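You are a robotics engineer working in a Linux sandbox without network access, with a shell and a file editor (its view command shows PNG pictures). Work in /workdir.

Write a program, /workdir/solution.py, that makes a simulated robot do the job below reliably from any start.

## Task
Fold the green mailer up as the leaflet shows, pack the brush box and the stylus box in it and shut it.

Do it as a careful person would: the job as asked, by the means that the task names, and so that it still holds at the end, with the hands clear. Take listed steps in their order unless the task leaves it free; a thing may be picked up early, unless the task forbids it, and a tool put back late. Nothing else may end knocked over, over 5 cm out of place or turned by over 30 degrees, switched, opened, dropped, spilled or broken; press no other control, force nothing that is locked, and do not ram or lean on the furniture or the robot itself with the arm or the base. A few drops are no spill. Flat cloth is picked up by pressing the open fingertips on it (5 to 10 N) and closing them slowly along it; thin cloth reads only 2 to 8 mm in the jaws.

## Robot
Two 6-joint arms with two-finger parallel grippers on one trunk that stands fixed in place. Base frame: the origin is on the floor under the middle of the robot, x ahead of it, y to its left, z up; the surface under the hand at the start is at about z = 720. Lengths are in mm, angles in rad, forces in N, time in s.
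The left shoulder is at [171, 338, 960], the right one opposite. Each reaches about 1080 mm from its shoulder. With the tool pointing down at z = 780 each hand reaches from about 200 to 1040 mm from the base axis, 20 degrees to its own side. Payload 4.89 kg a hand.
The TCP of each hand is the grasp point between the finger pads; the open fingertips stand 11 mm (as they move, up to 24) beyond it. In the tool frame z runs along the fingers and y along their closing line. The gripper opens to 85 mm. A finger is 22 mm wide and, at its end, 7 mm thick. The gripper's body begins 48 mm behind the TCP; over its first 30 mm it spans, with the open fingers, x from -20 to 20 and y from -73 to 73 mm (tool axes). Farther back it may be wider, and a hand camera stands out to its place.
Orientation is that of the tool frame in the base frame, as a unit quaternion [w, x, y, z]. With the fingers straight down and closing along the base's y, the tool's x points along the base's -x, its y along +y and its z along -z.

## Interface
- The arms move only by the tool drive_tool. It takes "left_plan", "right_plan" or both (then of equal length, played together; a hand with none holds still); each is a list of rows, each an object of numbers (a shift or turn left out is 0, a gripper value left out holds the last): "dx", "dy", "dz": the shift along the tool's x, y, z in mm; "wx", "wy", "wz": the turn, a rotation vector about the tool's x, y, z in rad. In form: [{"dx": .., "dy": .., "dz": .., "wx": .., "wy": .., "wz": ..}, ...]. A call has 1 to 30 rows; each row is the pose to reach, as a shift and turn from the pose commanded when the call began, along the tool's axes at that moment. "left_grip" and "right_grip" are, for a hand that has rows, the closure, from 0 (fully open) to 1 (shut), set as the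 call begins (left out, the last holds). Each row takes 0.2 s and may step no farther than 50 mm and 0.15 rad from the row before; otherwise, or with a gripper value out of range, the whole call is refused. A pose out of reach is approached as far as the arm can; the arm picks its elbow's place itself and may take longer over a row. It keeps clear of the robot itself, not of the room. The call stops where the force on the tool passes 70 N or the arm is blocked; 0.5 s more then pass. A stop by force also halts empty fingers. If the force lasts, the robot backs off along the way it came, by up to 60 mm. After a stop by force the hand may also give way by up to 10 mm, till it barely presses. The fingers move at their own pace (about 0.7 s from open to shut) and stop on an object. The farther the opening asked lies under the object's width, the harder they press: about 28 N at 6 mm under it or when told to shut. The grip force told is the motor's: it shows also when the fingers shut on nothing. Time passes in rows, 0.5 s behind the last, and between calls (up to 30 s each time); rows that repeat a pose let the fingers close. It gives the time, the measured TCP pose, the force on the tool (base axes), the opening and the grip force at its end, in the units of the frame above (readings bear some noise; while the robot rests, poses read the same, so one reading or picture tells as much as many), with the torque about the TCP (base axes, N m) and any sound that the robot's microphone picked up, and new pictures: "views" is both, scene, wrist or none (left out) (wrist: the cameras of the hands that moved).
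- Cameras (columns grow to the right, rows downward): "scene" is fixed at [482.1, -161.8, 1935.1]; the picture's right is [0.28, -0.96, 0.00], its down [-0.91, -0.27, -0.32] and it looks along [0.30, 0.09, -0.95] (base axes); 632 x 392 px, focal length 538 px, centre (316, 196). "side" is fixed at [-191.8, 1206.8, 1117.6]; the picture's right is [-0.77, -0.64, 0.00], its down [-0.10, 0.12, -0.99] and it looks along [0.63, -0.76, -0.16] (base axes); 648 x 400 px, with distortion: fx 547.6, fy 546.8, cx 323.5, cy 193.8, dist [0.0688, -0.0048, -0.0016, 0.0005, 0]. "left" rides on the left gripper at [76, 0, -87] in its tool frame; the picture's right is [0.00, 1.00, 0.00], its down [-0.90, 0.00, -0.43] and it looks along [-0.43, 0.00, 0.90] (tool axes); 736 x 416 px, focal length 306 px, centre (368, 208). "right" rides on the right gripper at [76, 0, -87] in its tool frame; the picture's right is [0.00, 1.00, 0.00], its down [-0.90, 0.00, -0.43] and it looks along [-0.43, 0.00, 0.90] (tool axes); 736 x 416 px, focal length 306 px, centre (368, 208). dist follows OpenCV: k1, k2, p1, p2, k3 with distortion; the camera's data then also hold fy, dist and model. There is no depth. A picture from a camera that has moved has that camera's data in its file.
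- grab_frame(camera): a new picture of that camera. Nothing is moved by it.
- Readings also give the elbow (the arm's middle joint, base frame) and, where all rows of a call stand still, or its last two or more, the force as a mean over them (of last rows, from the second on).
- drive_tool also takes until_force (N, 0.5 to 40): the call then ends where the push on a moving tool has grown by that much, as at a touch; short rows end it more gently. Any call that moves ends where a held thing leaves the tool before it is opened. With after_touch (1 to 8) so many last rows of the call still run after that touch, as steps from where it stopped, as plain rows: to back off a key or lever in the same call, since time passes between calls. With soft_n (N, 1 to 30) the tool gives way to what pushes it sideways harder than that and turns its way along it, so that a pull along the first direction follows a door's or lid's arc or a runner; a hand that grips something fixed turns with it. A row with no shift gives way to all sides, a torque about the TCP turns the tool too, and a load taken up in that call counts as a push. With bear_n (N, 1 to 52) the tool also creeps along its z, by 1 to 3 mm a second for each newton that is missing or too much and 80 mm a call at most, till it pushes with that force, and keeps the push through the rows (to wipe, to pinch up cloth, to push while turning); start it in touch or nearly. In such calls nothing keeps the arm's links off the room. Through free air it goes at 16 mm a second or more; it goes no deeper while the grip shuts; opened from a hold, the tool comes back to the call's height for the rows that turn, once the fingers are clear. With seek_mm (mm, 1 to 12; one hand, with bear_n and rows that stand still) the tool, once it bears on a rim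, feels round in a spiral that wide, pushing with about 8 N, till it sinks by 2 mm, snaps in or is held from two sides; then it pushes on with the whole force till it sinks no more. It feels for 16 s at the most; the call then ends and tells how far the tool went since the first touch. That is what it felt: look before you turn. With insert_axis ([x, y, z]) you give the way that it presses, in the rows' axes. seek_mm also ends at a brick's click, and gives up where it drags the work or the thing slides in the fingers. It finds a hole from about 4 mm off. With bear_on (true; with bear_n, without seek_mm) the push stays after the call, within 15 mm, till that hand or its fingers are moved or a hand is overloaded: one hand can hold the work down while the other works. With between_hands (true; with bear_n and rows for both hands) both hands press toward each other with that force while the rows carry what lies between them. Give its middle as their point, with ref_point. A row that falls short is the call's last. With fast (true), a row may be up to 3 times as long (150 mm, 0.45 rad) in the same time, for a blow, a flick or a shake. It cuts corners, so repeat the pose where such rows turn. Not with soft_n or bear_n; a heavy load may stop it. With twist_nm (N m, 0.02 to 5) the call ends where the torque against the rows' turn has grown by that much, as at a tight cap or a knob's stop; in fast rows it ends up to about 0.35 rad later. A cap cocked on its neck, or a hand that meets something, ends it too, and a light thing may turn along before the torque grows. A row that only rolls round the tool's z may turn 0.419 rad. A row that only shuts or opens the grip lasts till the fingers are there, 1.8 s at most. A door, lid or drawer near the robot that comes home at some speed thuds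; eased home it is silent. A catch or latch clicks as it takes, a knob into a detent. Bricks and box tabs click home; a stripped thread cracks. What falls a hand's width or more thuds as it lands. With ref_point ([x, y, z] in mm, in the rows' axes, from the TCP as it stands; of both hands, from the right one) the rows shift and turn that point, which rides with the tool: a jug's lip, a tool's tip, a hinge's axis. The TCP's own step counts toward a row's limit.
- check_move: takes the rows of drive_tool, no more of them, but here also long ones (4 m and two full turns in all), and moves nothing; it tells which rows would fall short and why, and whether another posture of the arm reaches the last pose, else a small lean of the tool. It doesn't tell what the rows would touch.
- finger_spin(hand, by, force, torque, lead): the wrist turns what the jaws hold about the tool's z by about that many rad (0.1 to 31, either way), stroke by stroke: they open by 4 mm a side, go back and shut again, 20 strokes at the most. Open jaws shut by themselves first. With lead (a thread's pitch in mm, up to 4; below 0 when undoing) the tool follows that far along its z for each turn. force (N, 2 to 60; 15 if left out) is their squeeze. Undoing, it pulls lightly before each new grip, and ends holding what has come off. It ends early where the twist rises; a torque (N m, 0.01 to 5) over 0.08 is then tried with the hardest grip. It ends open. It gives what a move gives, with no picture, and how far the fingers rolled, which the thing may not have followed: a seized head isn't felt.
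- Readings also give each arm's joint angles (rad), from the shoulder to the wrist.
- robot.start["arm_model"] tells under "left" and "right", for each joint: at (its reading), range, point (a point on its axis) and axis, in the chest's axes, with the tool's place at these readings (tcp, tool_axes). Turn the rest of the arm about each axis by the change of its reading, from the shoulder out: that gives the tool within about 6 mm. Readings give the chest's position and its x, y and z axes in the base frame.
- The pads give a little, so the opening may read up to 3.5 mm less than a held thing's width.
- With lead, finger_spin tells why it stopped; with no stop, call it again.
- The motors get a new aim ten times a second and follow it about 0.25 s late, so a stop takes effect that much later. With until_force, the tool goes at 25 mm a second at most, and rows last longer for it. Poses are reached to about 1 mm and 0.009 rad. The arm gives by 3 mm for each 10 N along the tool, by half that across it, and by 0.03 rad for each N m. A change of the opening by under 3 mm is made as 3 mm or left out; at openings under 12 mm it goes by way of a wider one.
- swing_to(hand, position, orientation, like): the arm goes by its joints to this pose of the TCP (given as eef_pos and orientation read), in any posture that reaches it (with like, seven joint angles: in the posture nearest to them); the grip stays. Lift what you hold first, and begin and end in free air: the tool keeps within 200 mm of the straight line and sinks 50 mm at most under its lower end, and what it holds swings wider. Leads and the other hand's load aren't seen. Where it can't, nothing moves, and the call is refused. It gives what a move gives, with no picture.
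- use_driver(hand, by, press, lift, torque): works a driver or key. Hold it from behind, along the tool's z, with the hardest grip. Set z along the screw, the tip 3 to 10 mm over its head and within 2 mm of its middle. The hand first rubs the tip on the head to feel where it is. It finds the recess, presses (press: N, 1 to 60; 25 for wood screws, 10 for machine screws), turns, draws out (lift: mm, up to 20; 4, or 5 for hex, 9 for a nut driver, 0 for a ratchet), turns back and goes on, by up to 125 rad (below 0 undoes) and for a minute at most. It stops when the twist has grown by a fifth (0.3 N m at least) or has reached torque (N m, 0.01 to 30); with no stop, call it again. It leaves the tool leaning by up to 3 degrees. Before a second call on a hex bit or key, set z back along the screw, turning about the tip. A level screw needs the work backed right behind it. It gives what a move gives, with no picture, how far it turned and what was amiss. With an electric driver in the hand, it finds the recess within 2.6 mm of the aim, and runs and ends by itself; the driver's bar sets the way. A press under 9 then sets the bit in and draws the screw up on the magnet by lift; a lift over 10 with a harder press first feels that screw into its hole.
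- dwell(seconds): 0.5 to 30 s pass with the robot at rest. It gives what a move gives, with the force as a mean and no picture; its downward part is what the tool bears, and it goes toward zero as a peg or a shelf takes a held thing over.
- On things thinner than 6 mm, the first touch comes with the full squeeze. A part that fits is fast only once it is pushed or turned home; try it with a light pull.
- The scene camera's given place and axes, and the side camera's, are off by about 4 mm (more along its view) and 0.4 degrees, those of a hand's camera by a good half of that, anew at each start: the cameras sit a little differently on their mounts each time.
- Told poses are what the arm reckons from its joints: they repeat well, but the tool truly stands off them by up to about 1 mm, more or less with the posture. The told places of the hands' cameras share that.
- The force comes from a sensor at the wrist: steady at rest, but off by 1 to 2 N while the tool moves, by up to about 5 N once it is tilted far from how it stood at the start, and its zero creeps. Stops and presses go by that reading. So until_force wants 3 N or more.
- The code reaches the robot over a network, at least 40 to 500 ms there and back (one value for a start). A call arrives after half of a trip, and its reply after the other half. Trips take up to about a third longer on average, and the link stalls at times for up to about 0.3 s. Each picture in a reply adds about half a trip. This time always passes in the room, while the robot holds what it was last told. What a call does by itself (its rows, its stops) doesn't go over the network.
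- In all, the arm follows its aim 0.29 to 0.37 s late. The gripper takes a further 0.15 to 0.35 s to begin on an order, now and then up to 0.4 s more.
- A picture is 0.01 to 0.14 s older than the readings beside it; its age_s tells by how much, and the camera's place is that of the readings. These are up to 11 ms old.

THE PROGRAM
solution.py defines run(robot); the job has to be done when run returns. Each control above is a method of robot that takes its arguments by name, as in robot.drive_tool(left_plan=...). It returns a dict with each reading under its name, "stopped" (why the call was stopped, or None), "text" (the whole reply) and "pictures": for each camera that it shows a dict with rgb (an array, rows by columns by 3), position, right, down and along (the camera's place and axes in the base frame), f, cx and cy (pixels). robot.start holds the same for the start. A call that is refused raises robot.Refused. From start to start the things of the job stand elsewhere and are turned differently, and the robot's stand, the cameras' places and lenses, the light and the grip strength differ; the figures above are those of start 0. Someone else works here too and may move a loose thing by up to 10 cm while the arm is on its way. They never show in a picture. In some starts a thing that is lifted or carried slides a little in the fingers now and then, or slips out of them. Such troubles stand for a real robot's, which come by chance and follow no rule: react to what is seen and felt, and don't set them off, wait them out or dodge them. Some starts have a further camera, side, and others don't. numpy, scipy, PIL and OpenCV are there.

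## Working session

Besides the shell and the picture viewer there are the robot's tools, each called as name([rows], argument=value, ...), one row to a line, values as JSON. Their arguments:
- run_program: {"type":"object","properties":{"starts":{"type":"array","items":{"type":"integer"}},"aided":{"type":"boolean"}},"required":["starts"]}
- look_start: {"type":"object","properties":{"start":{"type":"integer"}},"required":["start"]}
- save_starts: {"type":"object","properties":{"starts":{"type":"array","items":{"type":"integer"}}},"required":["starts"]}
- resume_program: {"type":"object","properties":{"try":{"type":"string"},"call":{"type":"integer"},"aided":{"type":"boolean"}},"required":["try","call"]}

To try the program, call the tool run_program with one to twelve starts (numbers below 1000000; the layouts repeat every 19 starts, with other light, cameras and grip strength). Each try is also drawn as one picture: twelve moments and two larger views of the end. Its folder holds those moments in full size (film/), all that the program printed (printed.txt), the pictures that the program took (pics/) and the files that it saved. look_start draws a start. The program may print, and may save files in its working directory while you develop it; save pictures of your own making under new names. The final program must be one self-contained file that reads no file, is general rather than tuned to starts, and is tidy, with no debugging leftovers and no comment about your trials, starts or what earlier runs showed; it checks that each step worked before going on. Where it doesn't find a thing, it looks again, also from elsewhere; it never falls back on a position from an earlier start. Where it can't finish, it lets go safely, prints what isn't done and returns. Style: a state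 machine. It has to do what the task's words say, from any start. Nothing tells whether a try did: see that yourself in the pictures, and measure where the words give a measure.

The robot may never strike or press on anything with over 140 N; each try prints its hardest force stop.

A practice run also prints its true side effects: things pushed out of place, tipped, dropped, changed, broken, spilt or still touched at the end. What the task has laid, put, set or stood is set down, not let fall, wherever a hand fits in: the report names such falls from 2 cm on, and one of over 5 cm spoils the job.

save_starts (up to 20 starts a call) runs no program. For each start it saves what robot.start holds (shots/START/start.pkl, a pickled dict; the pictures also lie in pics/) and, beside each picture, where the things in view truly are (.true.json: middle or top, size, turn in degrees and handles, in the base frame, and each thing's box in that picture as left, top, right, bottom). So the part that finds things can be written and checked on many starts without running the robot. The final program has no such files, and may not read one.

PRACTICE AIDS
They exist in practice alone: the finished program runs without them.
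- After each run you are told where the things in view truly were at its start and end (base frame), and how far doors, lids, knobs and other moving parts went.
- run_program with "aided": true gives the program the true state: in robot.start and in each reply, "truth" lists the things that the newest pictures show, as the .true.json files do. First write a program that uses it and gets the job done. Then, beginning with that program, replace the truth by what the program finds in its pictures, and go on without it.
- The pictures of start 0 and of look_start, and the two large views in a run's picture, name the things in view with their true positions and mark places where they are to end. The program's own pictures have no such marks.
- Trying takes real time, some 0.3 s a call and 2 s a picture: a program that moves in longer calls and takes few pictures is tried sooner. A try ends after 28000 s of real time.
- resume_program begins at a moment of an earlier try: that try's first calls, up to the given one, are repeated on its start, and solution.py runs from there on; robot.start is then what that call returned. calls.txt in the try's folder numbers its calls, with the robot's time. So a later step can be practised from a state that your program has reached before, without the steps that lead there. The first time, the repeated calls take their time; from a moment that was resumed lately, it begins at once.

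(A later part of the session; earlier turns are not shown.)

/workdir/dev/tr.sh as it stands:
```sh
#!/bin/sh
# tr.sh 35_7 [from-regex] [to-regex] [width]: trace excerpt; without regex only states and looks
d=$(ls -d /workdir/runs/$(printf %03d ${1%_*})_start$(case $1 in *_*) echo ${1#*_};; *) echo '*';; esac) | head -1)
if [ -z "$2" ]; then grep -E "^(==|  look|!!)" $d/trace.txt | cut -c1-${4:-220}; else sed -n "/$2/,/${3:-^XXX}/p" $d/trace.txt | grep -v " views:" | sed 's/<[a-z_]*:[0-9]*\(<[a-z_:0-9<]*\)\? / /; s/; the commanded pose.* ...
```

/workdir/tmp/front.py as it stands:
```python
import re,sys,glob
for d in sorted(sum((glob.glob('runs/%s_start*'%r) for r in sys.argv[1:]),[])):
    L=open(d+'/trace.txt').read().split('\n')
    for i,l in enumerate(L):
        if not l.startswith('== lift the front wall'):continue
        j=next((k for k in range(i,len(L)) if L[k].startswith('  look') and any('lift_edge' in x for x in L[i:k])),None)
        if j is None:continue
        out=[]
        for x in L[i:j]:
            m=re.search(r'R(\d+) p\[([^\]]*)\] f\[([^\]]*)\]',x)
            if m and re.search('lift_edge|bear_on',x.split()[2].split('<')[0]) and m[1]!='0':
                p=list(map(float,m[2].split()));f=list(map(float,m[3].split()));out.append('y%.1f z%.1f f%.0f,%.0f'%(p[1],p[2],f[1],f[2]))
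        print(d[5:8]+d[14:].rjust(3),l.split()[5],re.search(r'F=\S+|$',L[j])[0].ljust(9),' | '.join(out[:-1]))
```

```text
truly, parts that move: green mailer right front ear turns from 90 (shut) to 0 (open) degrees: -0 at the start, -49.6 to 154.8 on the way, 89.4 at the end; green mailer front wall turns from 90 (shut) to 0 (open) degrees: 0 at the start, 0 to 152.3 on the way, 89.4 at the end; green mailer right outer wall turns from 90 (shut) to 0 (open) degrees: -0 at the start, -0 to 90.5 on the way, 89.5 at the end; green mailer right wall top turns from 90 (shut) to 0 (open) degrees: -0 at the start, -0.4 to 98.4 on the way, 91.1 at the end; green mailer right inner wall turns from 90 (shut) to 0 (open) degrees: -0 at the start, -0 to 99.6 on the way, 88.2 at the end; green mailer left front ear turns from 90 (shut) to 0 (open) degrees: -0 at the start, -49.6 to 155.5 on the way, 89.4 at the end; green mailer right lid wing turns from 90 (shut) to 0 (open) degrees: 0 at the start, -0.4 to 92 on the way, 88.8 at the end; green mailer right back ear turns from 90 (shut) to 0 (open) degrees: 0 at the start, -25.4 to 150.8 on the way, 89.4 at the end
DONE
t908 fmax37 repeats: {'lift the front wall': 4}

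start 44: the program ran to its end; ended at 833 s after 281 calls; force stops 0; side effects: none; picture: runs/052_start44/film.png
truly, at the start (base frame, mm): green mailer middle [827.0, 71.0, 721.0], turned 106.0 degrees; brush box middle [919.0, -265.0, 729.0], turned -69.0 degrees; green mailer inside top [823.0, 70.0, 723.0], turned 106.0 degrees; stylus box middle [931.0, 275.0, 729.0], turned -87.0 degrees; green mailer left lid wing middle [699.0, -66.0, 721.0], turned to 0.0 degrees (shut 90.0, open 0.0); green mailer right inner wall middle [778.0, 246.0, 721.0], turned to -0.0 degrees (shut 90.0, open 0.0); green mailer right lid wing middle [647.0, 123.0, 721.0], turned to 0.0 degrees (shut 90.0, open 0.0); green mailer right back ear middle [722.0, 154.0, 721.0], turned to 0.0 degrees (shut 90.0, open 0.0); green mailer right wall top middle [787.0, 216.0, 721.0], turned to -0.0 degrees (shut 90.0, open 0.0); green mailer tuck flap middle [601.0, 8.0, 721.0], turned to -0.0 degrees (shut 90.0, open 0.0); green mailer right outer wall middle [795.0, 185.0, 721.0], turned to -0.0 degrees (shut 90.0, open 0.0); green mailer left back ear middle [779.0, -53.0, 721.0], turned to 0.0 degrees (shut 90.0, open 0.0); green mailer lid middle [673.0, 28.0, 721.0], turned to -0.0 degrees (shut 90.0, open 0.0); green mailer right front ear middle [874.0, 196.0, 721.0], turned to -0.0 degrees (shut 90.0, open 0.0); green mailer left inner wall middle [876.0, -103.0, 721.0], turned to -0.0 degrees (shut 90.0, open 0.0); green mailer back wall middle [749.0, 50.0, 721.0], turned to -0.0 degrees (shut 90.0, open 0.0)
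truly, at the end (base frame, mm): green mailer middle [687.0, -18.0, 721.0], turned -59.0 degrees; brush box middle [713.0, -5.0, 732.0], turned 121.0 degrees; green mailer inside top [690.0, -16.0, 723.0], turned -59.0 degrees; stylus box middle [671.0, -27.0, 732.0], turned -59.0 degrees; green mailer right wall top middle [731.0, -92.0, 779.0], turned to 94.5 degrees (shut 90.0, open 0.0); green mailer left wall top middle [643.0, 55.0, 779.0], turned to 93.7 degrees (shut 90.0, open 0.0); green mailer right lid wing middle [727.0, -85.0, 758.0], turned to 88.9 degrees (shut 90.0, open 0.0); green mailer left lid wing middle [647.0, 48.0, 758.0], turned to 88.9 degrees (shut 90.0, open 0.0); green mailer right front ear middle [705.0, -107.0, 749.0], turned to 89.4 degrees (shut 90.0, open 0.0); green mailer left front ear middle [618.0, 39.0, 749.0], turned to 89.4 degrees (shut 90.0, open 0.0); green mailer right outer wall middle [732.0, -94.0, 751.0], turned to 89.5 degrees (shut 90.0, open 0.0); green mailer left outer wall middle [641.0, 58.0, 751.0], turned to 89.5 degrees (shut 90.0, open 0.0); green mailer right inner wall middle [729.0, -88.0, 751.0], turned to 84.8 degrees (shut 90.0, open 0.0); green mailer left inner wall middle [645.0, 51.0, 751.0], turned to 85.6 degrees (shut 90.0, open 0.0); green mailer lid middle [687.0, -18.0, 779.0], turned to 89.7 degrees (shut 90.0, open 0.0); green mailer right back ear middle [755.0, -77.0, 749.0], turned to 89.5 degrees (shut 90.0, open 0.0)
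truly, parts that move: green mailer left lid wing turns from 90 (shut) to 0 (open) degrees: 0 at the start, -1 to 92.3 on the way, 88.9 at the end; green mailer right inner wall turns from 90 (shut) to 0 (open) degrees: -0 at the start, -0 to 109.6 on the way, 84.8 at the end; green mailer right lid wing turns from 90 (shut) to 0 (open) degrees: 0 at the start, 0 to 91.9 on the way, 88.9 at the end; green mailer right back ear turns from 90 (shut) to 0 (open) degrees: 0 at the start, -22.7 to 153.6 on the way, 89.5 at the end; green mailer right wall top turns from 90 (shut) to 0 (open) degrees: -0 at the start, -0.4 to 98.4 on the way, 94.5 at the end; green mailer tuck flap turns from 90 (shut) to 0 (open) degrees: -0 at the start, -0 to 119.4 on the way, 89.9 at the end; green mailer right outer wall turns from 90 (shut) to 0 (open) degrees: -0 at the start, -0 to 90.5 on the way, 89.5 at the end; green mailer left back ear turns from 90 (shut) to 0 (open) degrees: 0 at the start, -22.7 to 151.9 on the way, 89.5 at the end
DONE
t833 fmax35 repeats: {'place the blank': 2}

start 45: the program ran to its end; ended at 938 s after 302 calls; force stops 0; side effects: none; picture: runs/052_start45/film.png
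truly, at the start (base frame, mm): green mailer middle [826.0, -2.0, 721.0], turned 91.0 degrees; brush box middle [947.0, -244.0, 729.0], turned 63.0 degrees; green mailer inside top [822.0, -2.0, 723.0], turned 91.0 degrees; stylus box middle [931.0, 276.0, 729.0], turned -68.0 degrees; green mailer left lid wing middle [667.0, -102.0, 721.0], turned to 0.0 degrees (shut 90.0, open 0.0); green mailer right lid wing middle [665.0, 94.0, 721.0], turned to 0.0 degrees (shut 90.0, open 0.0); green mailer right back ear middle [745.0, 105.0, 721.0], turned to 0.0 degrees (shut 90.0, open 0.0); green mailer right inner wall middle [823.0, 180.0, 721.0], turned to -0.0 degrees (shut 90.0, open 0.0); green mailer left back ear middle [748.0, -110.0, 721.0], turned to 0.0 degrees (shut 90.0, open 0.0); green mailer right wall top middle [824.0, 148.0, 721.0], turned to -0.0 degrees (shut 90.0, open 0.0); green mailer right outer wall middle [824.0, 116.0, 721.0], turned to -0.0 degrees (shut 90.0, open 0.0); green mailer tuck flap middle [591.0, -5.0, 721.0], turned to -0.0 degrees (shut 90.0, open 0.0); green mailer lid middle [666.0, -4.0, 721.0], turned to -0.0 degrees (shut 90.0, open 0.0); green mailer left inner wall middle [828.0, -183.0, 721.0], turned to -0.0 degrees (shut 90.0, open 0.0); green mailer left wall top middle [827.0, -152.0, 721.0], turned to -0.0 degrees (shut 90.0, open 0.0); green mailer left outer wall middle [827.0, -119.0, 721.0], turned to -0.0 degrees (shut 90.0, open 0.0)
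truly, at the end (base frame, mm): green mailer middle [679.0, -19.0, 721.0], turned -57.0 degrees; brush box middle [705.0, -3.0, 732.0], turned 123.0 degrees; green mailer inside top [683.0, -16.0, 723.0], turned -57.0 degrees; stylus box middle [668.0, -25.0, 732.0], turned -57.0 degrees; green mailer right wall top middle [726.0, -90.0, 779.0], turned to 92.2 degrees (shut 90.0, open 0.0); green mailer left wall top middle [633.0, 53.0, 779.0], turned to 91.4 degrees (shut 90.0, open 0.0); green mailer right lid wing middle [722.0, -83.0, 757.0], turned to 88.9 degrees (shut 90.0, open 0.0); green mailer right front ear middle [701.0, -106.0, 749.0], turned to 89.4 degrees (shut 90.0, open 0.0); green mailer left lid wing middle [638.0, 47.0, 757.0], turned to 88.9 degrees (shut 90.0, open 0.0); green mailer left front ear middle [608.0, 37.0, 749.0], turned to 89.4 degrees (shut 90.0, open 0.0); green mailer right outer wall middle [728.0, -93.0, 751.0], turned to 89.5 degrees (shut 90.0, open 0.0); green mailer left outer wall middle [631.0, 56.0, 751.0], turned to 89.5 degrees (shut 90.0, open 0.0); green mailer right inner wall middle [724.0, -87.0, 751.0], turned to 87.1 degrees (shut 90.0, open 0.0); green mailer left inner wall middle [635.0, 50.0, 751.0], turned to 87.9 degrees (shut 90.0, open 0.0); green mailer lid middle [680.0, -18.0, 778.0], turned to 90.5 degrees (shut 90.0, open 0.0); green mailer right back ear middle [749.0, -75.0, 749.0], turned to 89.5 degrees (shut 90.0, open 0.0)
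truly, parts that move: green mailer left lid wing turns from 90 (shut) to 0 (open) degrees: 0 at the start, -0.9 to 93.2 on the way, 88.9 at the end; green mailer right lid wing turns from 90 (shut) to 0 (open) degrees: 0 at the start, 0 to 92 on the way, 88.9 at the end; green mailer right back ear turns from 90 (shut) to 0 (open) degrees: 0 at the start, -23 to 154.1 on the way, 89.5 at the end; green mailer right inner wall turns from 90 (shut) to 0 (open) degrees: -0 at the start, -0 to 109.4 on the way, 87.1 at the end; green mailer left back ear turns from 90 (shut) to 0 (open) degrees: 0 at the start, -23 to 151.7 on the way, 89.5 at the end; green mailer right wall top turns from 90 (shut) to 0 (open) degrees: -0 at the start, -0.4 to 98.7 on the way, 92.2 at the end; green mailer right outer wall turns from 90 (shut) to 0 (open) degrees: -0 at the start, -0 to 90.5 on the way, 89.5 at the end; green mailer tuck flap turns from 90 (shut) to 0 (open) degrees: -0 at the start, -0 to 120.1 on the way, 89.2 at the end
DONE
t938 fmax36 repeats: {'place the blank': 2, 'lift the front wall': 4}

start 46: the program ran to its end; ended at 952 s after 333 calls; force stops 0; side effects: none; picture: runs/052_start46/film.png
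truly, at the start (base frame, mm): green mailer middle [824.0, -73.0, 721.0], turned 47.0 degrees; brush box middle [912.0, -349.0, 729.0], turned -154.0 degrees; green mailer inside top [821.0, -70.0, 723.0], turned 47.0 degrees; stylus box middle [888.0, 258.0, 729.0], turned -71.0 degrees; green mailer tuck flap middle [652.0, 87.0, 721.0], turned to -0.0 degrees (shut 90.0, open 0.0); green mailer right lid wing middle [773.0, 108.0, 721.0], turned to 0.0 degrees (shut 90.0, open 0.0); green mailer lid middle [707.0, 36.0, 721.0], turned to -0.0 degrees (shut 90.0, open 0.0); green mailer left inner wall middle [701.0, -206.0, 721.0], turned to -0.0 degrees (shut 90.0, open 0.0); green mailer left wall top middle [722.0, -183.0, 721.0], turned to -0.0 degrees (shut 90.0, open 0.0); green mailer left front ear middle [809.0, -205.0, 721.0], turned to -0.0 degrees (shut 90.0, open 0.0); green mailer right back ear middle [839.0, 60.0, 721.0], turned to 0.0 degrees (shut 90.0, open 0.0); green mailer left outer wall middle [744.0, -159.0, 721.0], turned to -0.0 degrees (shut 90.0, open 0.0); green mailer back wall middle [765.0, -18.0, 721.0], turned to -0.0 degrees (shut 90.0, open 0.0); green mailer left lid wing middle [640.0, -36.0, 721.0], turned to 0.0 degrees (shut 90.0, open 0.0); green mailer left back ear middle [693.0, -98.0, 721.0], turned to 0.0 degrees (shut 90.0, open 0.0); green mailer front wall middle [883.0, -127.0, 721.0], turned to 0.0 degrees (shut 90.0, open 0.0)
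truly, at the end (base frame, mm): green mailer middle [684.0, -18.0, 721.0], turned -58.0 degrees; brush box middle [712.0, -3.0, 732.0], turned -58.0 degrees; green mailer inside top [688.0, -16.0, 723.0], turned -58.0 degrees; stylus box middle [675.0, -22.0, 732.0], turned -58.0 degrees; green mailer right wall top middle [729.0, -91.0, 779.0], turned to 94.8 degrees (shut 90.0, open 0.0); green mailer left wall top middle [639.0, 54.0, 779.0], turned to 93.9 degrees (shut 90.0, open 0.0); green mailer right lid wing middle [726.0, -84.0, 758.0], turned to 88.8 degrees (shut 90.0, open 0.0); green mailer left lid wing middle [644.0, 48.0, 758.0], turned to 88.9 degrees (shut 90.0, open 0.0); green mailer right front ear middle [704.0, -106.0, 749.0], turned to 89.4 degrees (shut 90.0, open 0.0); green mailer left front ear middle [614.0, 39.0, 749.0], turned to 89.4 degrees (shut 90.0, open 0.0); green mailer right outer wall middle [731.0, -93.0, 751.0], turned to 89.5 degrees (shut 90.0, open 0.0); green mailer left outer wall middle [638.0, 57.0, 751.0], turned to 89.5 degrees (shut 90.0, open 0.0); green mailer right inner wall middle [727.0, -87.0, 751.0], turned to 84.5 degrees (shut 90.0, open 0.0); green mailer left inner wall middle [641.0, 51.0, 751.0], turned to 85.4 degrees (shut 90.0, open 0.0); green mailer lid middle [685.0, -18.0, 779.0], turned to 89.8 degrees (shut 90.0, open 0.0); green mailer right back ear middle [753.0, -75.0, 749.0], turned to 89.5 degrees (shut 90.0, open 0.0)
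truly, parts that move: green mailer tuck flap turns from 90 (shut) to 0 (open) degrees: -0 at the start, -0.5 to 119 on the way, 89.9 at the end; green mailer right lid wing turns from 90 (shut) to 0 (open) degrees: 0 at the start, 0 to 93.5 on the way, 88.8 at the end; green mailer lid turns from 90 (shut) to 0 (open) degrees: -0 at the start, -57.8 to 89.8 on the way, 89.8 at the end; green mailer left inner wall turns from 90 (shut) to 0 (open) degrees: -0 at the start, -0 to 108.6 on the way, 85.4 at the end; green mailer left wall top turns from 90 (shut) to 0 (open) degrees: -0 at the start, -0 to 96.4 on the way, 93.9 at the end; green mailer left front ear turns from 90 (shut) to 0 (open) degrees: -0 at the start, -47.1 to 158 on the way, 89.4 at the end; green mailer right back ear turns from 90 (shut) to 0 (open) degrees: 0 at the start, -23.1 to 151.6 on the way, 89.5 at the end; green mailer left outer wall turns from 90 (shut) to 0 (open) degrees: -0 at the start, -0 to 90.6 on the way, 89.5 at the end
[279] pack the stylus box: the stylus box is not in the fingers
DONE
t952 fmax35 repeats: {'place the blank': 2, 'lift the front wall': 5, 'pack the stylus box': 2}

start 47: the program ran to its end; ended at 895 s after 296 calls; force stops 1, the hardest at 70 N; side effects: none; picture: runs/052_start47/film.png
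truly, at the start (base frame, mm): green mailer middle [668.0, -136.0, 721.0], turned -102.0 degrees; brush box middle [853.0, -400.0, 729.0], turned -111.0 degrees; green mailer inside top [672.0, -136.0, 723.0], turned -102.0 degrees; stylus box middle [813.0, 161.0, 729.0], turned -89.0 degrees; green mailer left inner wall middle [705.0, 42.0, 721.0], turned to -0.0 degrees (shut 90.0, open 0.0); green mailer left wall top middle [698.0, 11.0, 721.0], turned to -0.0 degrees (shut 90.0, open 0.0); green mailer left front ear middle [612.0, -14.0, 721.0], turned to -0.0 degrees (shut 90.0, open 0.0); green mailer left outer wall middle [692.0, -21.0, 721.0], turned to -0.0 degrees (shut 90.0, open 0.0); green mailer left back ear middle [767.0, -47.0, 721.0], turned to 0.0 degrees (shut 90.0, open 0.0); green mailer front wall middle [589.0, -119.0, 721.0], turned to 0.0 degrees (shut 90.0, open 0.0); green mailer left lid wing middle [844.0, -72.0, 721.0], turned to 0.0 degrees (shut 90.0, open 0.0); green mailer back wall middle [747.0, -152.0, 721.0], turned to -0.0 degrees (shut 90.0, open 0.0); green mailer right inner wall middle [631.0, -313.0, 721.0], turned to -0.0 degrees (shut 90.0, open 0.0); green mailer right front ear middle [568.0, -225.0, 721.0], turned to -0.0 degrees (shut 90.0, open 0.0); green mailer right wall top middle [637.0, -282.0, 721.0], turned to -0.0 degrees (shut 90.0, open 0.0); green mailer right outer wall middle [644.0, -251.0, 721.0], turned to -0.0 degrees (shut 90.0, open 0.0)
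truly, at the end (base frame, mm): green mailer middle [685.0, -17.0, 721.0], turned -55.0 degrees; brush box middle [710.0, 0.0, 732.0], turned -55.0 degrees; green mailer inside top [688.0, -14.0, 723.0], turned -55.0 degrees; stylus box middle [672.0, -25.0, 732.0], turned -56.0 degrees; green mailer left wall top middle [636.0, 53.0, 780.0], turned to 89.6 degrees (shut 90.0, open 0.0); green mailer right wall top middle [734.0, -87.0, 779.0], turned to 94.0 degrees (shut 90.0, open 0.0); green mailer left lid wing middle [641.0, 47.0, 758.0], turned to 88.9 degrees (shut 90.0, open 0.0); green mailer right lid wing middle [729.0, -80.0, 758.0], turned to 88.8 degrees (shut 90.0, open 0.0); green mailer left front ear middle [612.0, 37.0, 749.0], turned to 89.4 degrees (shut 90.0, open 0.0); green mailer right front ear middle [709.0, -103.0, 749.0], turned to 89.4 degrees (shut 90.0, open 0.0); green mailer left outer wall middle [635.0, 56.0, 751.0], turned to 89.5 degrees (shut 90.0, open 0.0); green mailer left inner wall middle [639.0, 50.0, 751.0], turned to 89.7 degrees (shut 90.0, open 0.0); green mailer right outer wall middle [735.0, -89.0, 751.0], turned to 89.5 degrees (shut 90.0, open 0.0); green mailer right inner wall middle [731.0, -84.0, 751.0], turned to 85.3 degrees (shut 90.0, open 0.0); green mailer lid middle [685.0, -16.0, 779.0], turned to 89.3 degrees (shut 90.0, open 0.0); green mailer left back ear middle [660.0, 70.0, 749.0], turned to 89.4 degrees (shut 90.0, open 0.0)
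truly, parts that move: green mailer left inner wall turns from 90 (shut) to 0 (open) degrees: -0 at the start, -0 to 100 on the way, 89.7 at the end; green mailer left wall top turns from 90 (shut) to 0 (open) degrees: -0 at the start, -0 to 95.3 on the way, 89.6 at the end; green mailer left front ear turns from 90 (shut) to 0 (open) degrees: -0 at the start, -41 to 157.8 on the way, 89.4 at the end; green mailer left outer wall turns from 90 (shut) to 0 (open) degrees: -0 at the start, -0 to 90.5 on the way, 89.5 at the end; green mailer left back ear turns from 90 (shut) to 0 (open) degrees: 0 at the start, -25.2 to 151.4 on the way, 89.4 at the end; green mailer front wall turns from 90 (shut) to 0 (open) degrees: 0 at the start, 0 to 150 on the way, 89.3 at the end; green mailer left lid wing turns from 90 (shut) to 0 (open) degrees: 0 at the start, -0.6 to 91.8 on the way, 88.9 at the end; green mailer back wall turns from 90 (shut) to 0 (open) degrees: -0 at the start, -0 to 146.9 on the way, 91.1 at the end
DONE
t894 fmax36 repeats: {'place the blank': 2, 'lift the front wall': 2}

start 48: the program ran to its end; ended at 887 s after 310 calls; force stops 0; side effects: none; picture: runs/052_start48/film.png
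truly, at the start (base frame, mm): green mailer middle [861.0, 31.0, 721.0], turned 94.0 degrees; brush box middle [1008.0, -207.0, 729.0], turned -90.0 degrees; green mailer inside top [857.0, 31.0, 723.0], turned 94.0 degrees; stylus box middle [940.0, 312.0, 729.0], turned -119.0 degrees; green mailer right lid wing middle [695.0, 119.0, 721.0], turned to 0.0 degrees (shut 90.0, open 0.0); green mailer left lid wing middle [708.0, -77.0, 721.0], turned to 0.0 degrees (shut 90.0, open 0.0); green mailer tuck flap middle [627.0, 16.0, 721.0], turned to -0.0 degrees (shut 90.0, open 0.0); green mailer lid middle [702.0, 21.0, 721.0], turned to -0.0 degrees (shut 90.0, open 0.0); green mailer right back ear middle [775.0, 133.0, 721.0], turned to 0.0 degrees (shut 90.0, open 0.0); green mailer left back ear middle [789.0, -81.0, 721.0], turned to 0.0 degrees (shut 90.0, open 0.0); green mailer back wall middle [781.0, 26.0, 721.0], turned to -0.0 degrees (shut 90.0, open 0.0); green mailer right inner wall middle [849.0, 212.0, 721.0], turned to -0.0 degrees (shut 90.0, open 0.0); green mailer left inner wall middle [873.0, -150.0, 721.0], turned to -0.0 degrees (shut 90.0, open 0.0); green mailer right wall top middle [851.0, 181.0, 721.0], turned to -0.0 degrees (shut 90.0, open 0.0); green mailer left wall top middle [871.0, -119.0, 721.0], turned to -0.0 degrees (shut 90.0, open 0.0); green mailer right outer wall middle [854.0, 148.0, 721.0], turned to -0.0 degrees (shut 90.0, open 0.0)
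truly, at the end (base frame, mm): green mailer middle [674.0, -26.0, 721.0], turned -60.0 degrees; brush box middle [698.0, -8.0, 732.0], turned -61.0 degrees; green mailer inside top [678.0, -24.0, 723.0], turned -60.0 degrees; stylus box middle [660.0, -27.0, 732.0], turned -61.0 degrees; green mailer left wall top middle [631.0, 48.0, 779.0], turned to 92.1 degrees (shut 90.0, open 0.0); green mailer right wall top middle [717.0, -99.0, 779.0], turned to 93.3 degrees (shut 90.0, open 0.0); green mailer left lid wing middle [635.0, 41.0, 758.0], turned to 88.9 degrees (shut 90.0, open 0.0); green mailer right lid wing middle [714.0, -92.0, 758.0], turned to 88.9 degrees (shut 90.0, open 0.0); green mailer left front ear middle [606.0, 33.0, 749.0], turned to 89.4 degrees (shut 90.0, open 0.0); green mailer right front ear middle [692.0, -114.0, 749.0], turned to 89.4 degrees (shut 90.0, open 0.0); green mailer left outer wall middle [629.0, 51.0, 751.0], turned to 89.5 degrees (shut 90.0, open 0.0); green mailer right outer wall middle [719.0, -102.0, 751.0], turned to 89.5 degrees (shut 90.0, open 0.0); green mailer left inner wall middle [633.0, 45.0, 751.0], turned to 87.2 degrees (shut 90.0, open 0.0); green mailer right inner wall middle [715.0, -96.0, 751.0], turned to 86.0 degrees (shut 90.0, open 0.0); green mailer lid middle [674.0, -26.0, 779.0], turned to 89.8 degrees (shut 90.0, open 0.0); green mailer right back ear middle [742.0, -85.0, 749.0], turned to 89.5 degrees (shut 90.0, open 0.0)
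truly, parts that move: green mailer right lid wing turns from 90 (shut) to 0 (open) degrees: 0 at the start, 0 to 91.6 on the way, 88.9 at the end; green mailer left lid wing turns from 90 (shut) to 0 (open) degrees: 0 at the start, -0.9 to 93.2 on the way, 88.9 at the end; green mailer tuck flap turns from 90 (shut) to 0 (open) degrees: -0 at the start, -0.1 to 120.7 on the way, 89.8 at the end; green mailer lid turns from 90 (shut) to 0 (open) degrees: -0 at the start, -58.6 to 89.8 on the way, 89.8 at the end; green mailer right back ear turns from 90 (shut) to 0 (open) degrees: 0 at the start, -24.5 to 153.2 on the way, 89.5 at the end; green mailer left back ear turns from 90 (shut) to 0 (open) degrees: 0 at the start, -24.5 to 157.5 on the way, 89.5 at the end; green mailer back wall turns from 90 (shut) to 0 (open) degrees: -0 at the start, -0 to 146.7 on the way, 91.2 at the end; green mailer right inner wall turns from 90 (shut) to 0 (open) degrees: -0 at the start, -0 to 109.4 on the way, 86 at the end
DONE
t887 fmax36 repeats: {'place the blank': 2, 'lift the front wall': 3}

start 56: the program ran to its end; ended at 895 s after 287 calls; force stops 0; side effects: none; picture: runs/052_start56/film.png
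truly, at the start (base frame, mm): green mailer middle [835.0, -142.0, 721.0], turned 79.0 degrees; brush box middle [913.0, -414.0, 729.0], turned -40.0 degrees; green mailer inside top [831.0, -141.0, 723.0], turned 79.0 degrees; stylus box middle [867.0, 187.0, 729.0], turned -86.0 degrees; green mailer right lid wing middle [698.0, -14.0, 721.0], turned to 0.0 degrees (shut 90.0, open 0.0); green mailer right back ear middle [779.0, -21.0, 721.0], turned to 0.0 degrees (shut 90.0, open 0.0); green mailer left inner wall middle [799.0, -320.0, 721.0], turned to -0.0 degrees (shut 90.0, open 0.0); green mailer left lid wing middle [659.0, -207.0, 721.0], turned to 0.0 degrees (shut 90.0, open 0.0); green mailer right inner wall middle [871.0, 36.0, 721.0], turned to -0.0 degrees (shut 90.0, open 0.0); green mailer left back ear middle [736.0, -232.0, 721.0], turned to 0.0 degrees (shut 90.0, open 0.0); green mailer left wall top middle [805.0, -289.0, 721.0], turned to -0.0 degrees (shut 90.0, open 0.0); green mailer right wall top middle [864.0, 5.0, 721.0], turned to -0.0 degrees (shut 90.0, open 0.0); blue shorts middle [926.0, 334.0, 752.0], its own corners (two of the hem, then the upper outer ends) [[913.0, 287.0, 721.0], [1039.0, 299.0, 721.0], [1044.0, 408.0, 726.0], [913.0, 433.0, 723.0]], the middle of its top edge [1003.0, 358.0, 721.0], 18% lying open; green mailer right outer wall middle [858.0, -27.0, 721.0], turned to -0.0 degrees (shut 90.0, open 0.0); green mailer left outer wall middle [812.0, -257.0, 721.0], turned to -0.0 degrees (shut 90.0, open 0.0); green mailer tuck flap middle [605.0, -96.0, 721.0], turned to -0.0 degrees (shut 90.0, open 0.0)
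truly, at the end (base frame, mm): green mailer middle [683.0, -20.0, 721.0], turned -58.0 degrees; brush box middle [710.0, -5.0, 732.0], turned 122.0 degrees; green mailer inside top [686.0, -18.0, 723.0], turned -58.0 degrees; stylus box middle [672.0, -24.0, 732.0], turned -58.0 degrees; green mailer left wall top middle [638.0, 53.0, 779.0], turned to 93.6 degrees (shut 90.0, open 0.0); green mailer right wall top middle [727.0, -92.0, 779.0], turned to 94.6 degrees (shut 90.0, open 0.0); green mailer left lid wing middle [642.0, 46.0, 758.0], turned to 88.8 degrees (shut 90.0, open 0.0); green mailer right lid wing middle [724.0, -86.0, 758.0], turned to 88.8 degrees (shut 90.0, open 0.0); green mailer left front ear middle [613.0, 37.0, 749.0], turned to 89.4 degrees (shut 90.0, open 0.0); green mailer right front ear middle [702.0, -108.0, 749.0], turned to 89.4 degrees (shut 90.0, open 0.0); green mailer left outer wall middle [636.0, 56.0, 751.0], turned to 89.5 degrees (shut 90.0, open 0.0); green mailer right outer wall middle [729.0, -95.0, 751.0], turned to 89.5 degrees (shut 90.0, open 0.0); green mailer left inner wall middle [640.0, 49.0, 751.0], turned to 85.7 degrees (shut 90.0, open 0.0); green mailer right inner wall middle [725.0, -89.0, 751.0], turned to 84.6 degrees (shut 90.0, open 0.0); green mailer lid middle [683.0, -20.0, 779.0], turned to 89.6 degrees (shut 90.0, open 0.0); green mailer left back ear middle [662.0, 68.0, 749.0], turned to 89.5 degrees (shut 90.0, open 0.0)
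truly, parts that move: green mailer right lid wing turns from 90 (shut) to 0 (open) degrees: 0 at the start, 0 to 92.5 on the way, 88.8 at the end; green mailer right back ear turns from 90 (shut) to 0 (open) degrees: 0 at the start, -22.4 to 150.8 on the way, 89.5 at the end; green mailer left inner wall turns from 90 (shut) to 0 (open) degrees: -0 at the start, -0 to 108.9 on the way, 85.7 at the end; green mailer left lid wing turns from 90 (shut) to 0 (open) degrees: 0 at the start, -0.9 to 91.8 on the way, 88.8 at the end; green mailer right inner wall turns from 90 (shut) to 0 (open) degrees: -0 at the start, -0 to 109.7 on the way, 84.6 at the end; green mailer left back ear turns from 90 (shut) to 0 (open) degrees: 0 at the start, -22.4 to 152.4 on the way, 89.5 at the end; green mailer left wall top turns from 90 (shut) to 0 (open) degrees: -0 at the start, -0 to 93.7 on the way, 93.6 at the end; green mailer right wall top turns from 90 (shut) to 0 (open) degrees: -0 at the start, -0.4 to 98.3 on the way, 94.6 at the end
DONE
t895 fmax36 repeats: {'place the blank': 2}

start 58: the program ran to its end; ended at 859 s after 288 calls; force stops 0; side effects: none; picture: runs/052_start58/film.png
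truly, at the start (base frame, mm): green mailer middle [828.0, 85.0, 721.0], turned 84.0 degrees; brush box middle [874.0, -218.0, 729.0], turned 16.0 degrees; green mailer inside top [824.0, 85.0, 723.0], turned 84.0 degrees; stylus box middle [871.0, 349.0, 729.0], turned -108.0 degrees; green mailer right lid wing middle [680.0, 200.0, 721.0], turned to 0.0 degrees (shut 90.0, open 0.0); green mailer tuck flap middle [594.0, 111.0, 721.0], turned to -0.0 degrees (shut 90.0, open 0.0); green mailer left lid wing middle [658.0, 5.0, 721.0], turned to 0.0 degrees (shut 90.0, open 0.0); green mailer left back ear middle [737.0, -13.0, 721.0], turned to 0.0 degrees (shut 90.0, open 0.0); green mailer lid middle [669.0, 103.0, 721.0], turned to -0.0 degrees (shut 90.0, open 0.0); green mailer right back ear middle [761.0, 200.0, 721.0], turned to 0.0 degrees (shut 90.0, open 0.0); green mailer left inner wall middle [808.0, -95.0, 721.0], turned to -0.0 degrees (shut 90.0, open 0.0); green mailer left wall top middle [811.0, -64.0, 721.0], turned to -0.0 degrees (shut 90.0, open 0.0); green mailer left outer wall middle [815.0, -32.0, 721.0], turned to -0.0 degrees (shut 90.0, open 0.0); green mailer back wall middle [747.0, 94.0, 721.0], turned to -0.0 degrees (shut 90.0, open 0.0); green mailer right inner wall middle [848.0, 265.0, 721.0], turned to -0.0 degrees (shut 90.0, open 0.0); green mailer right wall top middle [844.0, 234.0, 721.0], turned to -0.0 degrees (shut 90.0, open 0.0)
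truly, at the end (base frame, mm): green mailer middle [683.0, -18.0, 721.0], turned -58.0 degrees; brush box middle [711.0, -5.0, 732.0], turned 122.0 degrees; green mailer inside top [686.0, -16.0, 723.0], turned -58.0 degrees; stylus box middle [672.0, -24.0, 732.0], turned -58.0 degrees; green mailer right wall top middle [728.0, -91.0, 779.0], turned to 93.1 degrees (shut 90.0, open 0.0); green mailer left wall top middle [638.0, 54.0, 779.0], turned to 93.8 degrees (shut 90.0, open 0.0); green mailer left lid wing middle [643.0, 48.0, 758.0], turned to 88.9 degrees (shut 90.0, open 0.0); green mailer right lid wing middle [724.0, -84.0, 758.0], turned to 88.9 degrees (shut 90.0, open 0.0); green mailer left front ear middle [613.0, 38.0, 749.0], turned to 89.4 degrees (shut 90.0, open 0.0); green mailer right front ear middle [703.0, -106.0, 749.0], turned to 89.4 degrees (shut 90.0, open 0.0); green mailer left outer wall middle [636.0, 57.0, 751.0], turned to 89.5 degrees (shut 90.0, open 0.0); green mailer right outer wall middle [730.0, -94.0, 751.0], turned to 89.5 degrees (shut 90.0, open 0.0); green mailer right inner wall middle [726.0, -87.0, 751.0], turned to 86.2 degrees (shut 90.0, open 0.0); green mailer left inner wall middle [640.0, 51.0, 751.0], turned to 85.5 degrees (shut 90.0, open 0.0); green mailer lid middle [683.0, -18.0, 779.0], turned to 89.8 degrees (shut 90.0, open 0.0); green mailer right back ear middle [752.0, -76.0, 749.0], turned to 89.5 degrees (shut 90.0, open 0.0)
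truly, parts that move: green mailer right lid wing turns from 90 (shut) to 0 (open) degrees: 0 at the start, 0 to 93.1 on the way, 88.9 at the end; green mailer tuck flap turns from 90 (shut) to 0 (open) degrees: -0 at the start, -0 to 120.1 on the way, 89.8 at the end; green mailer left lid wing turns from 90 (shut) to 0 (open) degrees: 0 at the start, -1.1 to 91.5 on the way, 88.9 at the end; green mailer left back ear turns from 90 (shut) to 0 (open) degrees: 0 at the start, -23.2 to 153.3 on the way, 89.5 at the end; green mailer lid turns from 90 (shut) to 0 (open) degrees: -0 at the start, -58.1 to 89.8 on the way, 89.8 at the end; green mailer right back ear turns from 90 (shut) to 0 (open) degrees: 0 at the start, -23.2 to 153.5 on the way, 89.5 at the end; green mailer left inner wall turns from 90 (shut) to 0 (open) degrees: -0 at the start, -0 to 109.6 on the way, 85.5 at the end; green mailer left wall top turns from 90 (shut) to 0 (open) degrees: -0 at the start, -0 to 94.3 on the way, 93.8 at the end
DONE
t859 fmax37 repeats: {'place the blank': 2}
```

```bash
cd /workdir && python3 tmp/front.py 052 | cut -c1-200; grep -n "STOP" runs/052_start47/trace.txt | cut -c1-260; cd dev; ./tr.sh 52_46 "pack the stylus" "fold the wings" 200
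```

```text
052 41 #1 F=31(+0)  y-128.3 z0.4 f-1,7 | y-128.3 z0.4 f-1,4 | y-120.6 z0.6 f-14,9 | y-118.9 z10.3 f-11,-1 | y-91.1 z50.9 f-10,12
052 42 #1 F=32(-0)  y-128.7 z0.1 f-1,8 | y-128.3 z0.2 f1,2 | y-120.3 z0.3 f-14,4 | y-119.0 z10.8 f-11,-3 | y-90.8 z51.3 f-9,9
052 43 #1 F=0(-2)   y-127.9 z0.1 f-0,6 | y-127.9 z0.2 f0,3 | y-120.5 z0.0 f-13,7 | y-118.9 z10.0 f-12,-2 | y-88.6 z46.7 f-0,-1
052 43 #2 F=0(-3)   y-128.6 z-0.1 f-2,7 | y-128.3 z-0.1 f0,1 | y-120.5 z0.0 f-15,5 | y-118.8 z10.9 f-14,-2 | y-83.1 z49.4 f-1,-1
052 43 #3 F=0(-3)   y-128.0 z-0.2 f-1,7 | y-128.0 z-0.2 f-0,4 | y-120.5 z0.0 f-12,4 | y-119.6 z11.0 f-11,-2 | y-78.3 z51.9 f-1,-1
052 43 #4 F=44(+0)  y-128.4 z-0.2 f-3,7 | y-128.2 z-0.2 f-1,2 | y-120.8 z0.0 f-13,3 | y-119.4 z10.5 f-13,-2 | y-73.4 z52.6 f-4,-1
052 44 #1 F=31(-1)  y-129.0 z0.4 f-4,8 | y-129.3 z0.4 f0,2 | y-120.7 z0.5 f-13,5 | y-119.7 z10.2 f-11,-1 | y-91.8 z51.0 f-10,9
052 45 #1 F=0(-2)   y-128.6 z0.0 f-1,7 | y-128.7 z0.0 f-2,4 | y-120.8 z0.0 f-14,8 | y-119.7 z9.9 f-11,-2 | y-89.0 z47.1 f-0,0
052 45 #2 F=0(-2)   y-128.9 z0.0 f-2,7 | y-129.0 z0.0 f-2,5 | y-120.8 z0.1 f-16,8 | y-119.6 z10.2 f-14,-1 | y-84.3 z48.7 f-0,-0
052 45 #3 F=0(-2)   y-129.0 z-0.1 f-1,7 | y-129.0 z-0.1 f0,3 | y-120.9 z0.1 f-11,5 | y-119.9 z10.2 f-10,-1 | y-79.1 z51.7 f-1,0
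052 45 #4 F=44(+0)  y-128.7 z0.0 f-2,8 | y-128.6 z0.0 f-0,3 | y-121.0 z-0.1 f-13,6 | y-120.1 z10.4 f-11,-2 | y-73.1 z57.9 f-6,12
052 46 #1 F=0(-1)   y-128.5 z0.1 f-2,7 | y-128.5 z0.1 f-3,5 | y-120.3 z0.4 f-14,7 | y-118.9 z10.4 f-12,-1 | y-89.1 z47.2 f-1,0
052 46 #2 F=0(-1)   y-128.7 z0.1 f-4,8 | y-128.3 z0.1 f-2,3 | y-120.2 z0.2 f-16,6 | y-118.9 z10.9 f-12,-1 | y-83.6 z49.1 f-1,0
052 46 #3 F=0(-1)   y-128.7 z0.1 f-2,9 | y-128.7 z0.1 f-0,3 | y-120.6 z-0.0 f-12,4 | y-119.6 z11.3 f-11,-1 | y-78.5 z52.8 f-1,0
052 46 #4 F=2(-2)   y-128.6 z0.3 f-1,6 | y-128.6 z0.3 f-1,6 | y-120.5 z0.3 f-15,7 | y-119.5 z9.2 f-11,-1 | y-72.9 z52.2 f-1,-0
052 46 #5 F=44(+1)  y-128.5 z0.3 f-4,7 | y-128.5 z0.3 f-3,5 | y-120.1 z0.1 f-15,7 | y-118.9 z10.0 f-15,0 | y-73.4 z52.0 f-4,1
052 47 #1 F=0(-2)   y-128.5 z-0.2 f-1,4 | y-128.5 z-0.2 f-1,4 | y-120.1 z0.0 f-13,8 | y-118.7 z9.1 f-11,-1 | y-88.5 z46.9 f0,0
052 47 #2 F=36(+0)  y-128.8 z-0.2 f-2,6 | y-128.6 z-0.1 f-1,2 | y-120.4 z0.1 f-16,8 | y-118.7 z10.9 f-12,-1 | y-85.2 z49.1 f-4,1
052 48 #1 F=0(-2)   y-128.2 z0.1 f1,6 | y-128.2 z0.1 f1,4 | y-121.0 z0.2 f-16,8 | y-119.2 z9.5 f-13,-1 | y-88.8 z46.6 f-0,0
052 48 #2 F=5(-3)   y-128.8 z-0.1 f-3,8 | y-128.5 z-0.1 f-1,2 | y-120.9 z0.1 f-16,6 | y-119.2 z10.5 f-13,-1 | y-83.5 z49.4 f-0,0
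052 48 #3 F=41(+0)  y-128.5 z0.1 f-4,7 | y-128.5 z0.1 f-3,4 | y-120.8 z-0.0 f-15,7 | y-118.7 z11.1 f-10,0 | y-79.2 z51.1 f-3,1
052 56 #1 F=32(+0)  y-128.9 z0.2 f-4,9 | y-128.6 z0.2 f-0,2 | y-120.1 z0.2 f-12,5 | y-118.8 z11.3 f-10,-2 | y-91.0 z50.9 f-9,8
052 58 #1 F=32(+0)  y-128.7 z0.0 f-1,6 | y-128.7 z0.0 f-1,4 | y-121.4 z0.1 f-15,7 | y-119.3 z9.2 f-12,-2 | y-90.8 z51.3 f-10,10
11:8 t19.1 set_down:1539<park:1551<clear_the_way:1561 L9 p[-442.4 -128.3    4.9] f[0.3 0.3 0. ] g54.3 STOP stopped in row 9 (left hand): the force on the tool changed by as much as was asked; the commanded pose now li
20:14 t33.7 feel_table:1125<place_blank:1143 L11 p[-151.7   67.6   -0.6] f[ 0.5 -0.3  0.5] g0.0 STOP stopped in row 8 (left hand): the force on the tool changed by as much as was asked; the commanded pose now li
21:15 t36.1 feel_table:1125<place_blank:1143 R11 p[152.2 -68.   -0.2] f[0.1 0.  1.4] g0.0 STOP stopped in row 8 (right hand): the force on the tool changed by as much as was asked; the commanded pose now l
23:17 t41.3 place_blank:1149 L22 p[-206.9  -18.8    0.1] f[ 1.  -2.   1.8] g0.0 R22 p[106.  -42.5   0. ] f[ 1.2 -0.1  2.2] g0.0 STOP stopped in row 14 (right hand): the force on the tool passed its limit at 70 N (the readings are from after th
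116:88 t276.9 leave:954<release:998<hold:977<hold_front:1269<fold_ear:1280 R12 p[161.9  -0.6 112.2] f[-0.5  0.8 -0.2] g80.7 STOP stopped in row 3 (right hand): the held thing left the tool; the commanded pose is now the measured one
207:161 t525.8 roll_side:1311 L5 p[-76.   -8.9  13.9] f[ 2.2 -1.3  0.8] g35.1 STOP stopped in row 5 (left hand): the held thing left the tool; the commanded pose is now the measured one
210:164 t533.1 roll_side:1311 L5 p[-85.9 -10.4  15.6] f[ 0.2 -0.8 -0.4] g13.5 STOP stopped in row 5 (left hand): the held thing left the tool; the commanded pose is now the measured one
246:195 t615.1 roll_side:1311 R5 p[ 76.1 -10.2  14.6] f[-1.4 -0.   1.6] g35.1 STOP stopped in row 5 (right hand): the held thing left the tool; the commanded pose is now the measured one
249:198 t621.8 roll_side:1311 R5 p[84.9 -9.3 14.9] f[-0.6 -0.4  0.4] g13.5 STOP stopped in row 5 (right hand): the held thing left the tool; the commanded pose is now the measured one
== pack the stylus box #1 call 269 t776
271 t781.0 approach:1500<<genexpr>:1516 L17 p[-124.9  313.7  115.1] f[ 0.8 -0.3  0.2] g74.7
272 t782.6 approach:1500<<genexpr>:1516 L4 p[-125.   323.    47.5] f[ 0.6 -0.   0.6] g74.7
273 t783.7 take:1519 L1 p[-124.9  323.    39.5] f[0.4 0.1 0.4] g74.7
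274 t785.6 take:1520 L6 p[-124.7  322.9    9.8] f[ 0.6 -0.1  0.5] g74.7
275 t787.9 take:1522 L6 p[-124.7  323.     4.8] f[ 0.7 -0.1  1. ] g54.2
276 t789.8 carry:1530 L6 p[-124.8  322.8   44.6] f[ 0.5  0.3 -0.4] g54.2
277 t791.1 pack:1586 R3 p[135.1 -65.3 291. ] f[ 0.5 -1.3  2.4] g0.0
278 t792.9 stand_back:959 R4 p[265.3 -65.2 290.4] f[ 0.8 -0.3  2.8] g0.0
279 t796.3 carry:1530 L20 p[-155.8  -12.5   82.3] f[ 0.8  0.1 -0.4] g51.1 STOP row 14 (left hand): the held thing left the tool
!! the stylus box is not in the fingers
280 t798.0 recover:1623 L5 p[-155.5  -12.6   82.2] f[0.3 0.4 0. ] g51.1 R5 p[265.2 -65.3 290.6] f[ 0.4 -0.6  2.4] g0.0
281 t799.8 recover:1624 L5 p[-155.7  -12.9  152.4] f[ 0.8 -0.1 -0.1] g51.1 R5 p[265.2 -65.3 290.5] f[ 0.2 -0.6  2.5] g0.0
282 t801.1 recover:1625 L3 p[-155.9  -13.   248.4] f[ 0.7  0.  -0.7] g51.1 R3 p[265.2 -65.2 290.5] f[ 0.4 -0.6  2.7] g0.0
283 t804.4 leave:954 L13 p[-135.5  -66.3  293.6] f[0.1 0.3 0.6] g51.1 R13 p[134.8 -65.6 289.7] f[ 0.7 -0.8  2.4] g0.0
  look(1.5s) 283: lid=-32(-0) tuck=-0(+2) rt=95(-5) ri=84(+6) x=682(-0.4) y=-20(-0.2) yaw=-58(-0.1) brush[ 1.7 30.9 12.2] y-1 t0
== pack the stylus box #2 call 283 t804
284 t807.7 stand_back:959 R4 p[265.4 -66.1 290.7] f[-0.2 -0.6  2.7] g0.0
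285 t809.8 peek:1566 L7 p[ 24.9 -12.2 202.7] f[ 0.6  0.1 -0.2] g51.1
286 t812.0 leave:954 L7 p[-135.7  -66.4  293.5] f[ 0.3 -0.2  0.3] g51.1
288 t815.0 approach:1500<<genexpr>:1516 L10 p[-183.6   21.9  115.1] f[ 0.9  0.1 -0.1] g75.3
289 t816.7 approach:1500<<genexpr>:1516 L4 p[-185.5   30.2   48.4] f[ 0.2 -0.2  0.1] g75.3
290 t817.7 take:1519 L1 p[-185.7   30.4   39.6] f[0.7 0.5 0. ] g75.3
291 t819.6 take:1520 L6 p[-185.3   30.3   10.2] f[ 0.2  0.2 -0.4] g75.3
292 t822.1 take:1522 L6 p[-185.2   30.3    5.1] f[ 0.4  0.1 -0.3] g54.2
293 t824.1 carry:1530 L6 p[-185.2   30.    44.6] f[ 0.8  0.1 -0.4] g54.2
294 t825.8 pack:1586 R5 p[134.6 -65.9 289.6] f[ 0.7 -0.4  3. ] g0.0
295 t828.3 stand_back:959 R4 p[264.3 -65.6 290.7] f[0.1 0.1 2.4] g0.0
296 t831.4 carry:1530 L12 p[  0.4 -13.3  86.3] f[ 0.5 -0.4 -0.7] g54.2
297 t833.4 carry:1530 L6 p[  0.2 -12.9  28.5] f[1.1 0.3 0.2] g54.2
298 t835.1 set_down:1539 L5 p[  0.4 -13.2   8.5] f[0.4 0.1 0.1] g54.2
299 t837.4 set_down:1540 L6 p[  0.4 -13.2   9.9] f[ 0.8 -0.   0.5] g60.8
300 t839.5 pack:1595 L7 p[  0.1 -13.  120. ] f[0.9 0.  0. ] g60.8
301 t843.1 peek:1566 L14 p[ 25.5 -11.8 204.7] f[ 1.  -0.3  0. ] g60.8
302 t845.4 leave:954 L7 p[-136.1  -66.2  295.1] f[0.1 0.  0.6] g60.8
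  look(0.1s) 303: lid=-32(-0) tuck=-0(+2) rt=95(-5) x=682(-0.6) y=-20(-0.7) yaw=-58(-0.3) brush[ 1.7 30.6 12.2] y-1 t0 stylus[ -1.4 -13.6  12.2] y-0 t0
== fold the wings #1 call 303 t845
```

```bash
cd /workdir/dev; ./tr.sh 52_47 "find the mailer" "calibrate" 330; ls ../runs/052_start47/film ../runs/052_start47/pics | head -50
```

```text
== find the mailer #1 call 0 t0
== find the boxes #1 call 0 t0
== clear the way #1 call 0 t0
1 t3.9 approach:1500<<genexpr>:1516 L12 p[-310.    78.4  115.1] f[ 0.6 -0.9 -0.4] g75.3
2 t5.7 approach:1500<<genexpr>:1516 L4 p[-310.9   79.9   48.2] f[-0.4 -0.6  0.3] g75.3
3 t6.9 take:1519 L1 p[-310.9   79.8   40.1] f[ 0.2 -0.4  0.3] g75.3
4 t9.0 take:1520 L6 p[-310.9   79.8    9.8] f[ 0.3 -0.4  0.5] g75.3
5 t11.4 take:1522 L6 p[-310.9   79.7    4.8] f[ 0.4 -0.3  0.4] g54.3
6 t13.5 carry:1530 L6 p[-310.7   79.7   45.2] f[ 0.1 -0.5 -0.8] g54.3
7 t16.3 carry:1530 L10 p[-442.5 -128.8   39.3] f[ 0.5 -0.3 -0.8] g54.3
8 t19.1 set_down:1539 L9 p[-442.4 -128.3    4.9] f[0.3 0.3 0. ] g54.3 STOP row 9 (left hand): the force on the tool changed by as much as was asked
9 t21.6 set_down:1540 L6 p[-442.4 -128.3    9.1] f[ 0.3  0.3 -0.1] g71.6
10 t23.4 park:1552 L5 p[-442.2 -128.9  113.7] f[ 0.7 -0.7 -0.6] g71.6
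== place the blank #1 call 10 t23
11 t27.9 place_blank:1135 L17 p[-151.4   67.1  110.1] f[-0.  -0.8 -0.5] g0.0 R17 p[152.3 -67.2 109.5] f[0.  0.  0.5] g0.0
  look(0.1s) 11: x=668(-1.4) y=-136(-2.9) yaw=-102(+0.6)
12 t29.9 place_blank:1135 L4 p[-152.5   67.1   44.6] f[ 0.7 -0.3  0.3] g0.0 R4 p[152.3 -67.7  44.5] f[ 0.3 -0.5  0.7] g0.0
  look(0.1s) 12: x=668(-0.9) y=-136(+0.1) yaw=-102(+0.5)
13 t31.4 place_blank:1141 L1 p[-151.7   68.1    8.5] f[ 0.3 -0.5  0. ] g0.0 R1 p[152.2 -67.9   8.1] f[-0.1 -0.2  0.6] g0.0
14 t33.7 feel_table:1125 L11 p[-151.7   67.6   -0.6] f[ 0.5 -0.3  0.5] g0.0 STOP row 8 (left hand): the force on the tool changed by as much as was asked
15 t36.1 feel_table:1125 R11 p[152.2 -68.   -0.2] f[0.1 0.  1.4] g0.0 STOP row 8 (right hand): the force on the tool changed by as much as was asked
16 t37.8 place_blank:1148 L4 p[-145.8   61.3    0.2] f[-1.7  0.2  2.7] g0.0 R4 p[145.5 -60.9   0.1] f[ 2.6 -2.5  5.3] g0.0
17 t41.3 place_blank:1149 L22 p[-206.9  -18.8    0.1] f[ 1.  -2.   1.8] g0.0 R22 p[106.  -42.5   0. ] f[ 1.2 -0.1  2.2] g0.0 STOP row 14 (right hand): the force on the tool passed its limit at 70 N (the readings are from after th
18 t43.7 place_blank:1151 L8 p[-152.5   67.8  109.8] f[-0.3 -0.4 -0.3] g0.0 R8 p[151.7 -67.7 109.9] f[-0.1 -0.  -0.1] g0.0
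  look(0.1s) 18: x=677(+0.5) y=-36(-2.9) yaw=-63(+0.7)
== place the blank #2 call 18 t44
19 t45.6 place_blank:1135 L3 p[-152.2   67.9  109.7] f[-0.4 -0.4 -0.1] g0.0 R3 p[151.5 -67.8 110. ] f[-0.4 -0.   0.5] g0.0
  look(0.1s) 19: x=677(+0.3) y=-36(-2.8) yaw=-63(+0.6)
20 t47.6 place_blank:1135 L4 p[-152.1   67.6   44.4] f[-0.3 -0.8  0. ] g0.0 R4 p[152.  -67.4  45. ] f[-0.2 -0.8  1. ] g0.0
  look(0.1s) 20: x=677(-0.7) y=-36(-0.9) yaw=-63(+0.7)
21 t49.0 place_blank:1141 L1 p[-152.    67.7    8.2] f[-0.6 -0.7 -0.2] g0.0 R1 p[152.2 -68.    8.3] f[-0.1 -0.3  0.5] g0.0
22 t50.9 place_blank:1148 L5 p[-145.9   61.8    0. ] f[-2.6  1.   5.2] g0.0 R5 p[146.3 -61.4  -0.1] f[ 1.6 -2.8  5.8] g0.0
23 t53.4 place_blank:1149 L8 p[-159.3   57.6   -0.1] f[ 2.5 -0.4  4.3] g0.0 R8 p[139.1 -42.4  -0.2] f[ 0.2 -3.8  6.2] g0.0
24 t55.2 place_blank:1151 L5 p[-152.6   67.5  109.8] f[-0.5 -0.5 -0.2] g0.0 R5 p[151.1 -67.7 109.9] f[-0.7 -0.3 -0.2] g0.0
  look(0.1s) 24: x=680(+0.9) y=-27(-3.1) yaw=-59(+0.5)
== calibrate the cameras #1 call 24 t55
../runs/052_start47/film:
00_0s.png
01_41s.png
02_77s.png
03_120s.png
04_181s.png
05_266s.png
06_381s.png
07_533s.png
08_677s.png
09_693s.png
10_787s.png
11_895s.png

../runs/052_start47/pics:
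000_left.json
000_left.png
000_right.json
000_right.png
000_scene.json
000_scene.png
000_side.json
000_side.png
001_left.json
001_left.png
002_left.json
002_left.png
013_left.json
013_left.png
014_left.json
014_left.png
014_right.json
014_right.png
016_left.json
016_left.png
016_right.json
016_right.png
024_left.json
024_left.png
024_right.json
024_right.png
025_left.json
025_left.png
025_right.json
025_right.png
026_left.json
026_left.png
026_right.json
026_right.png
032_left.json
```

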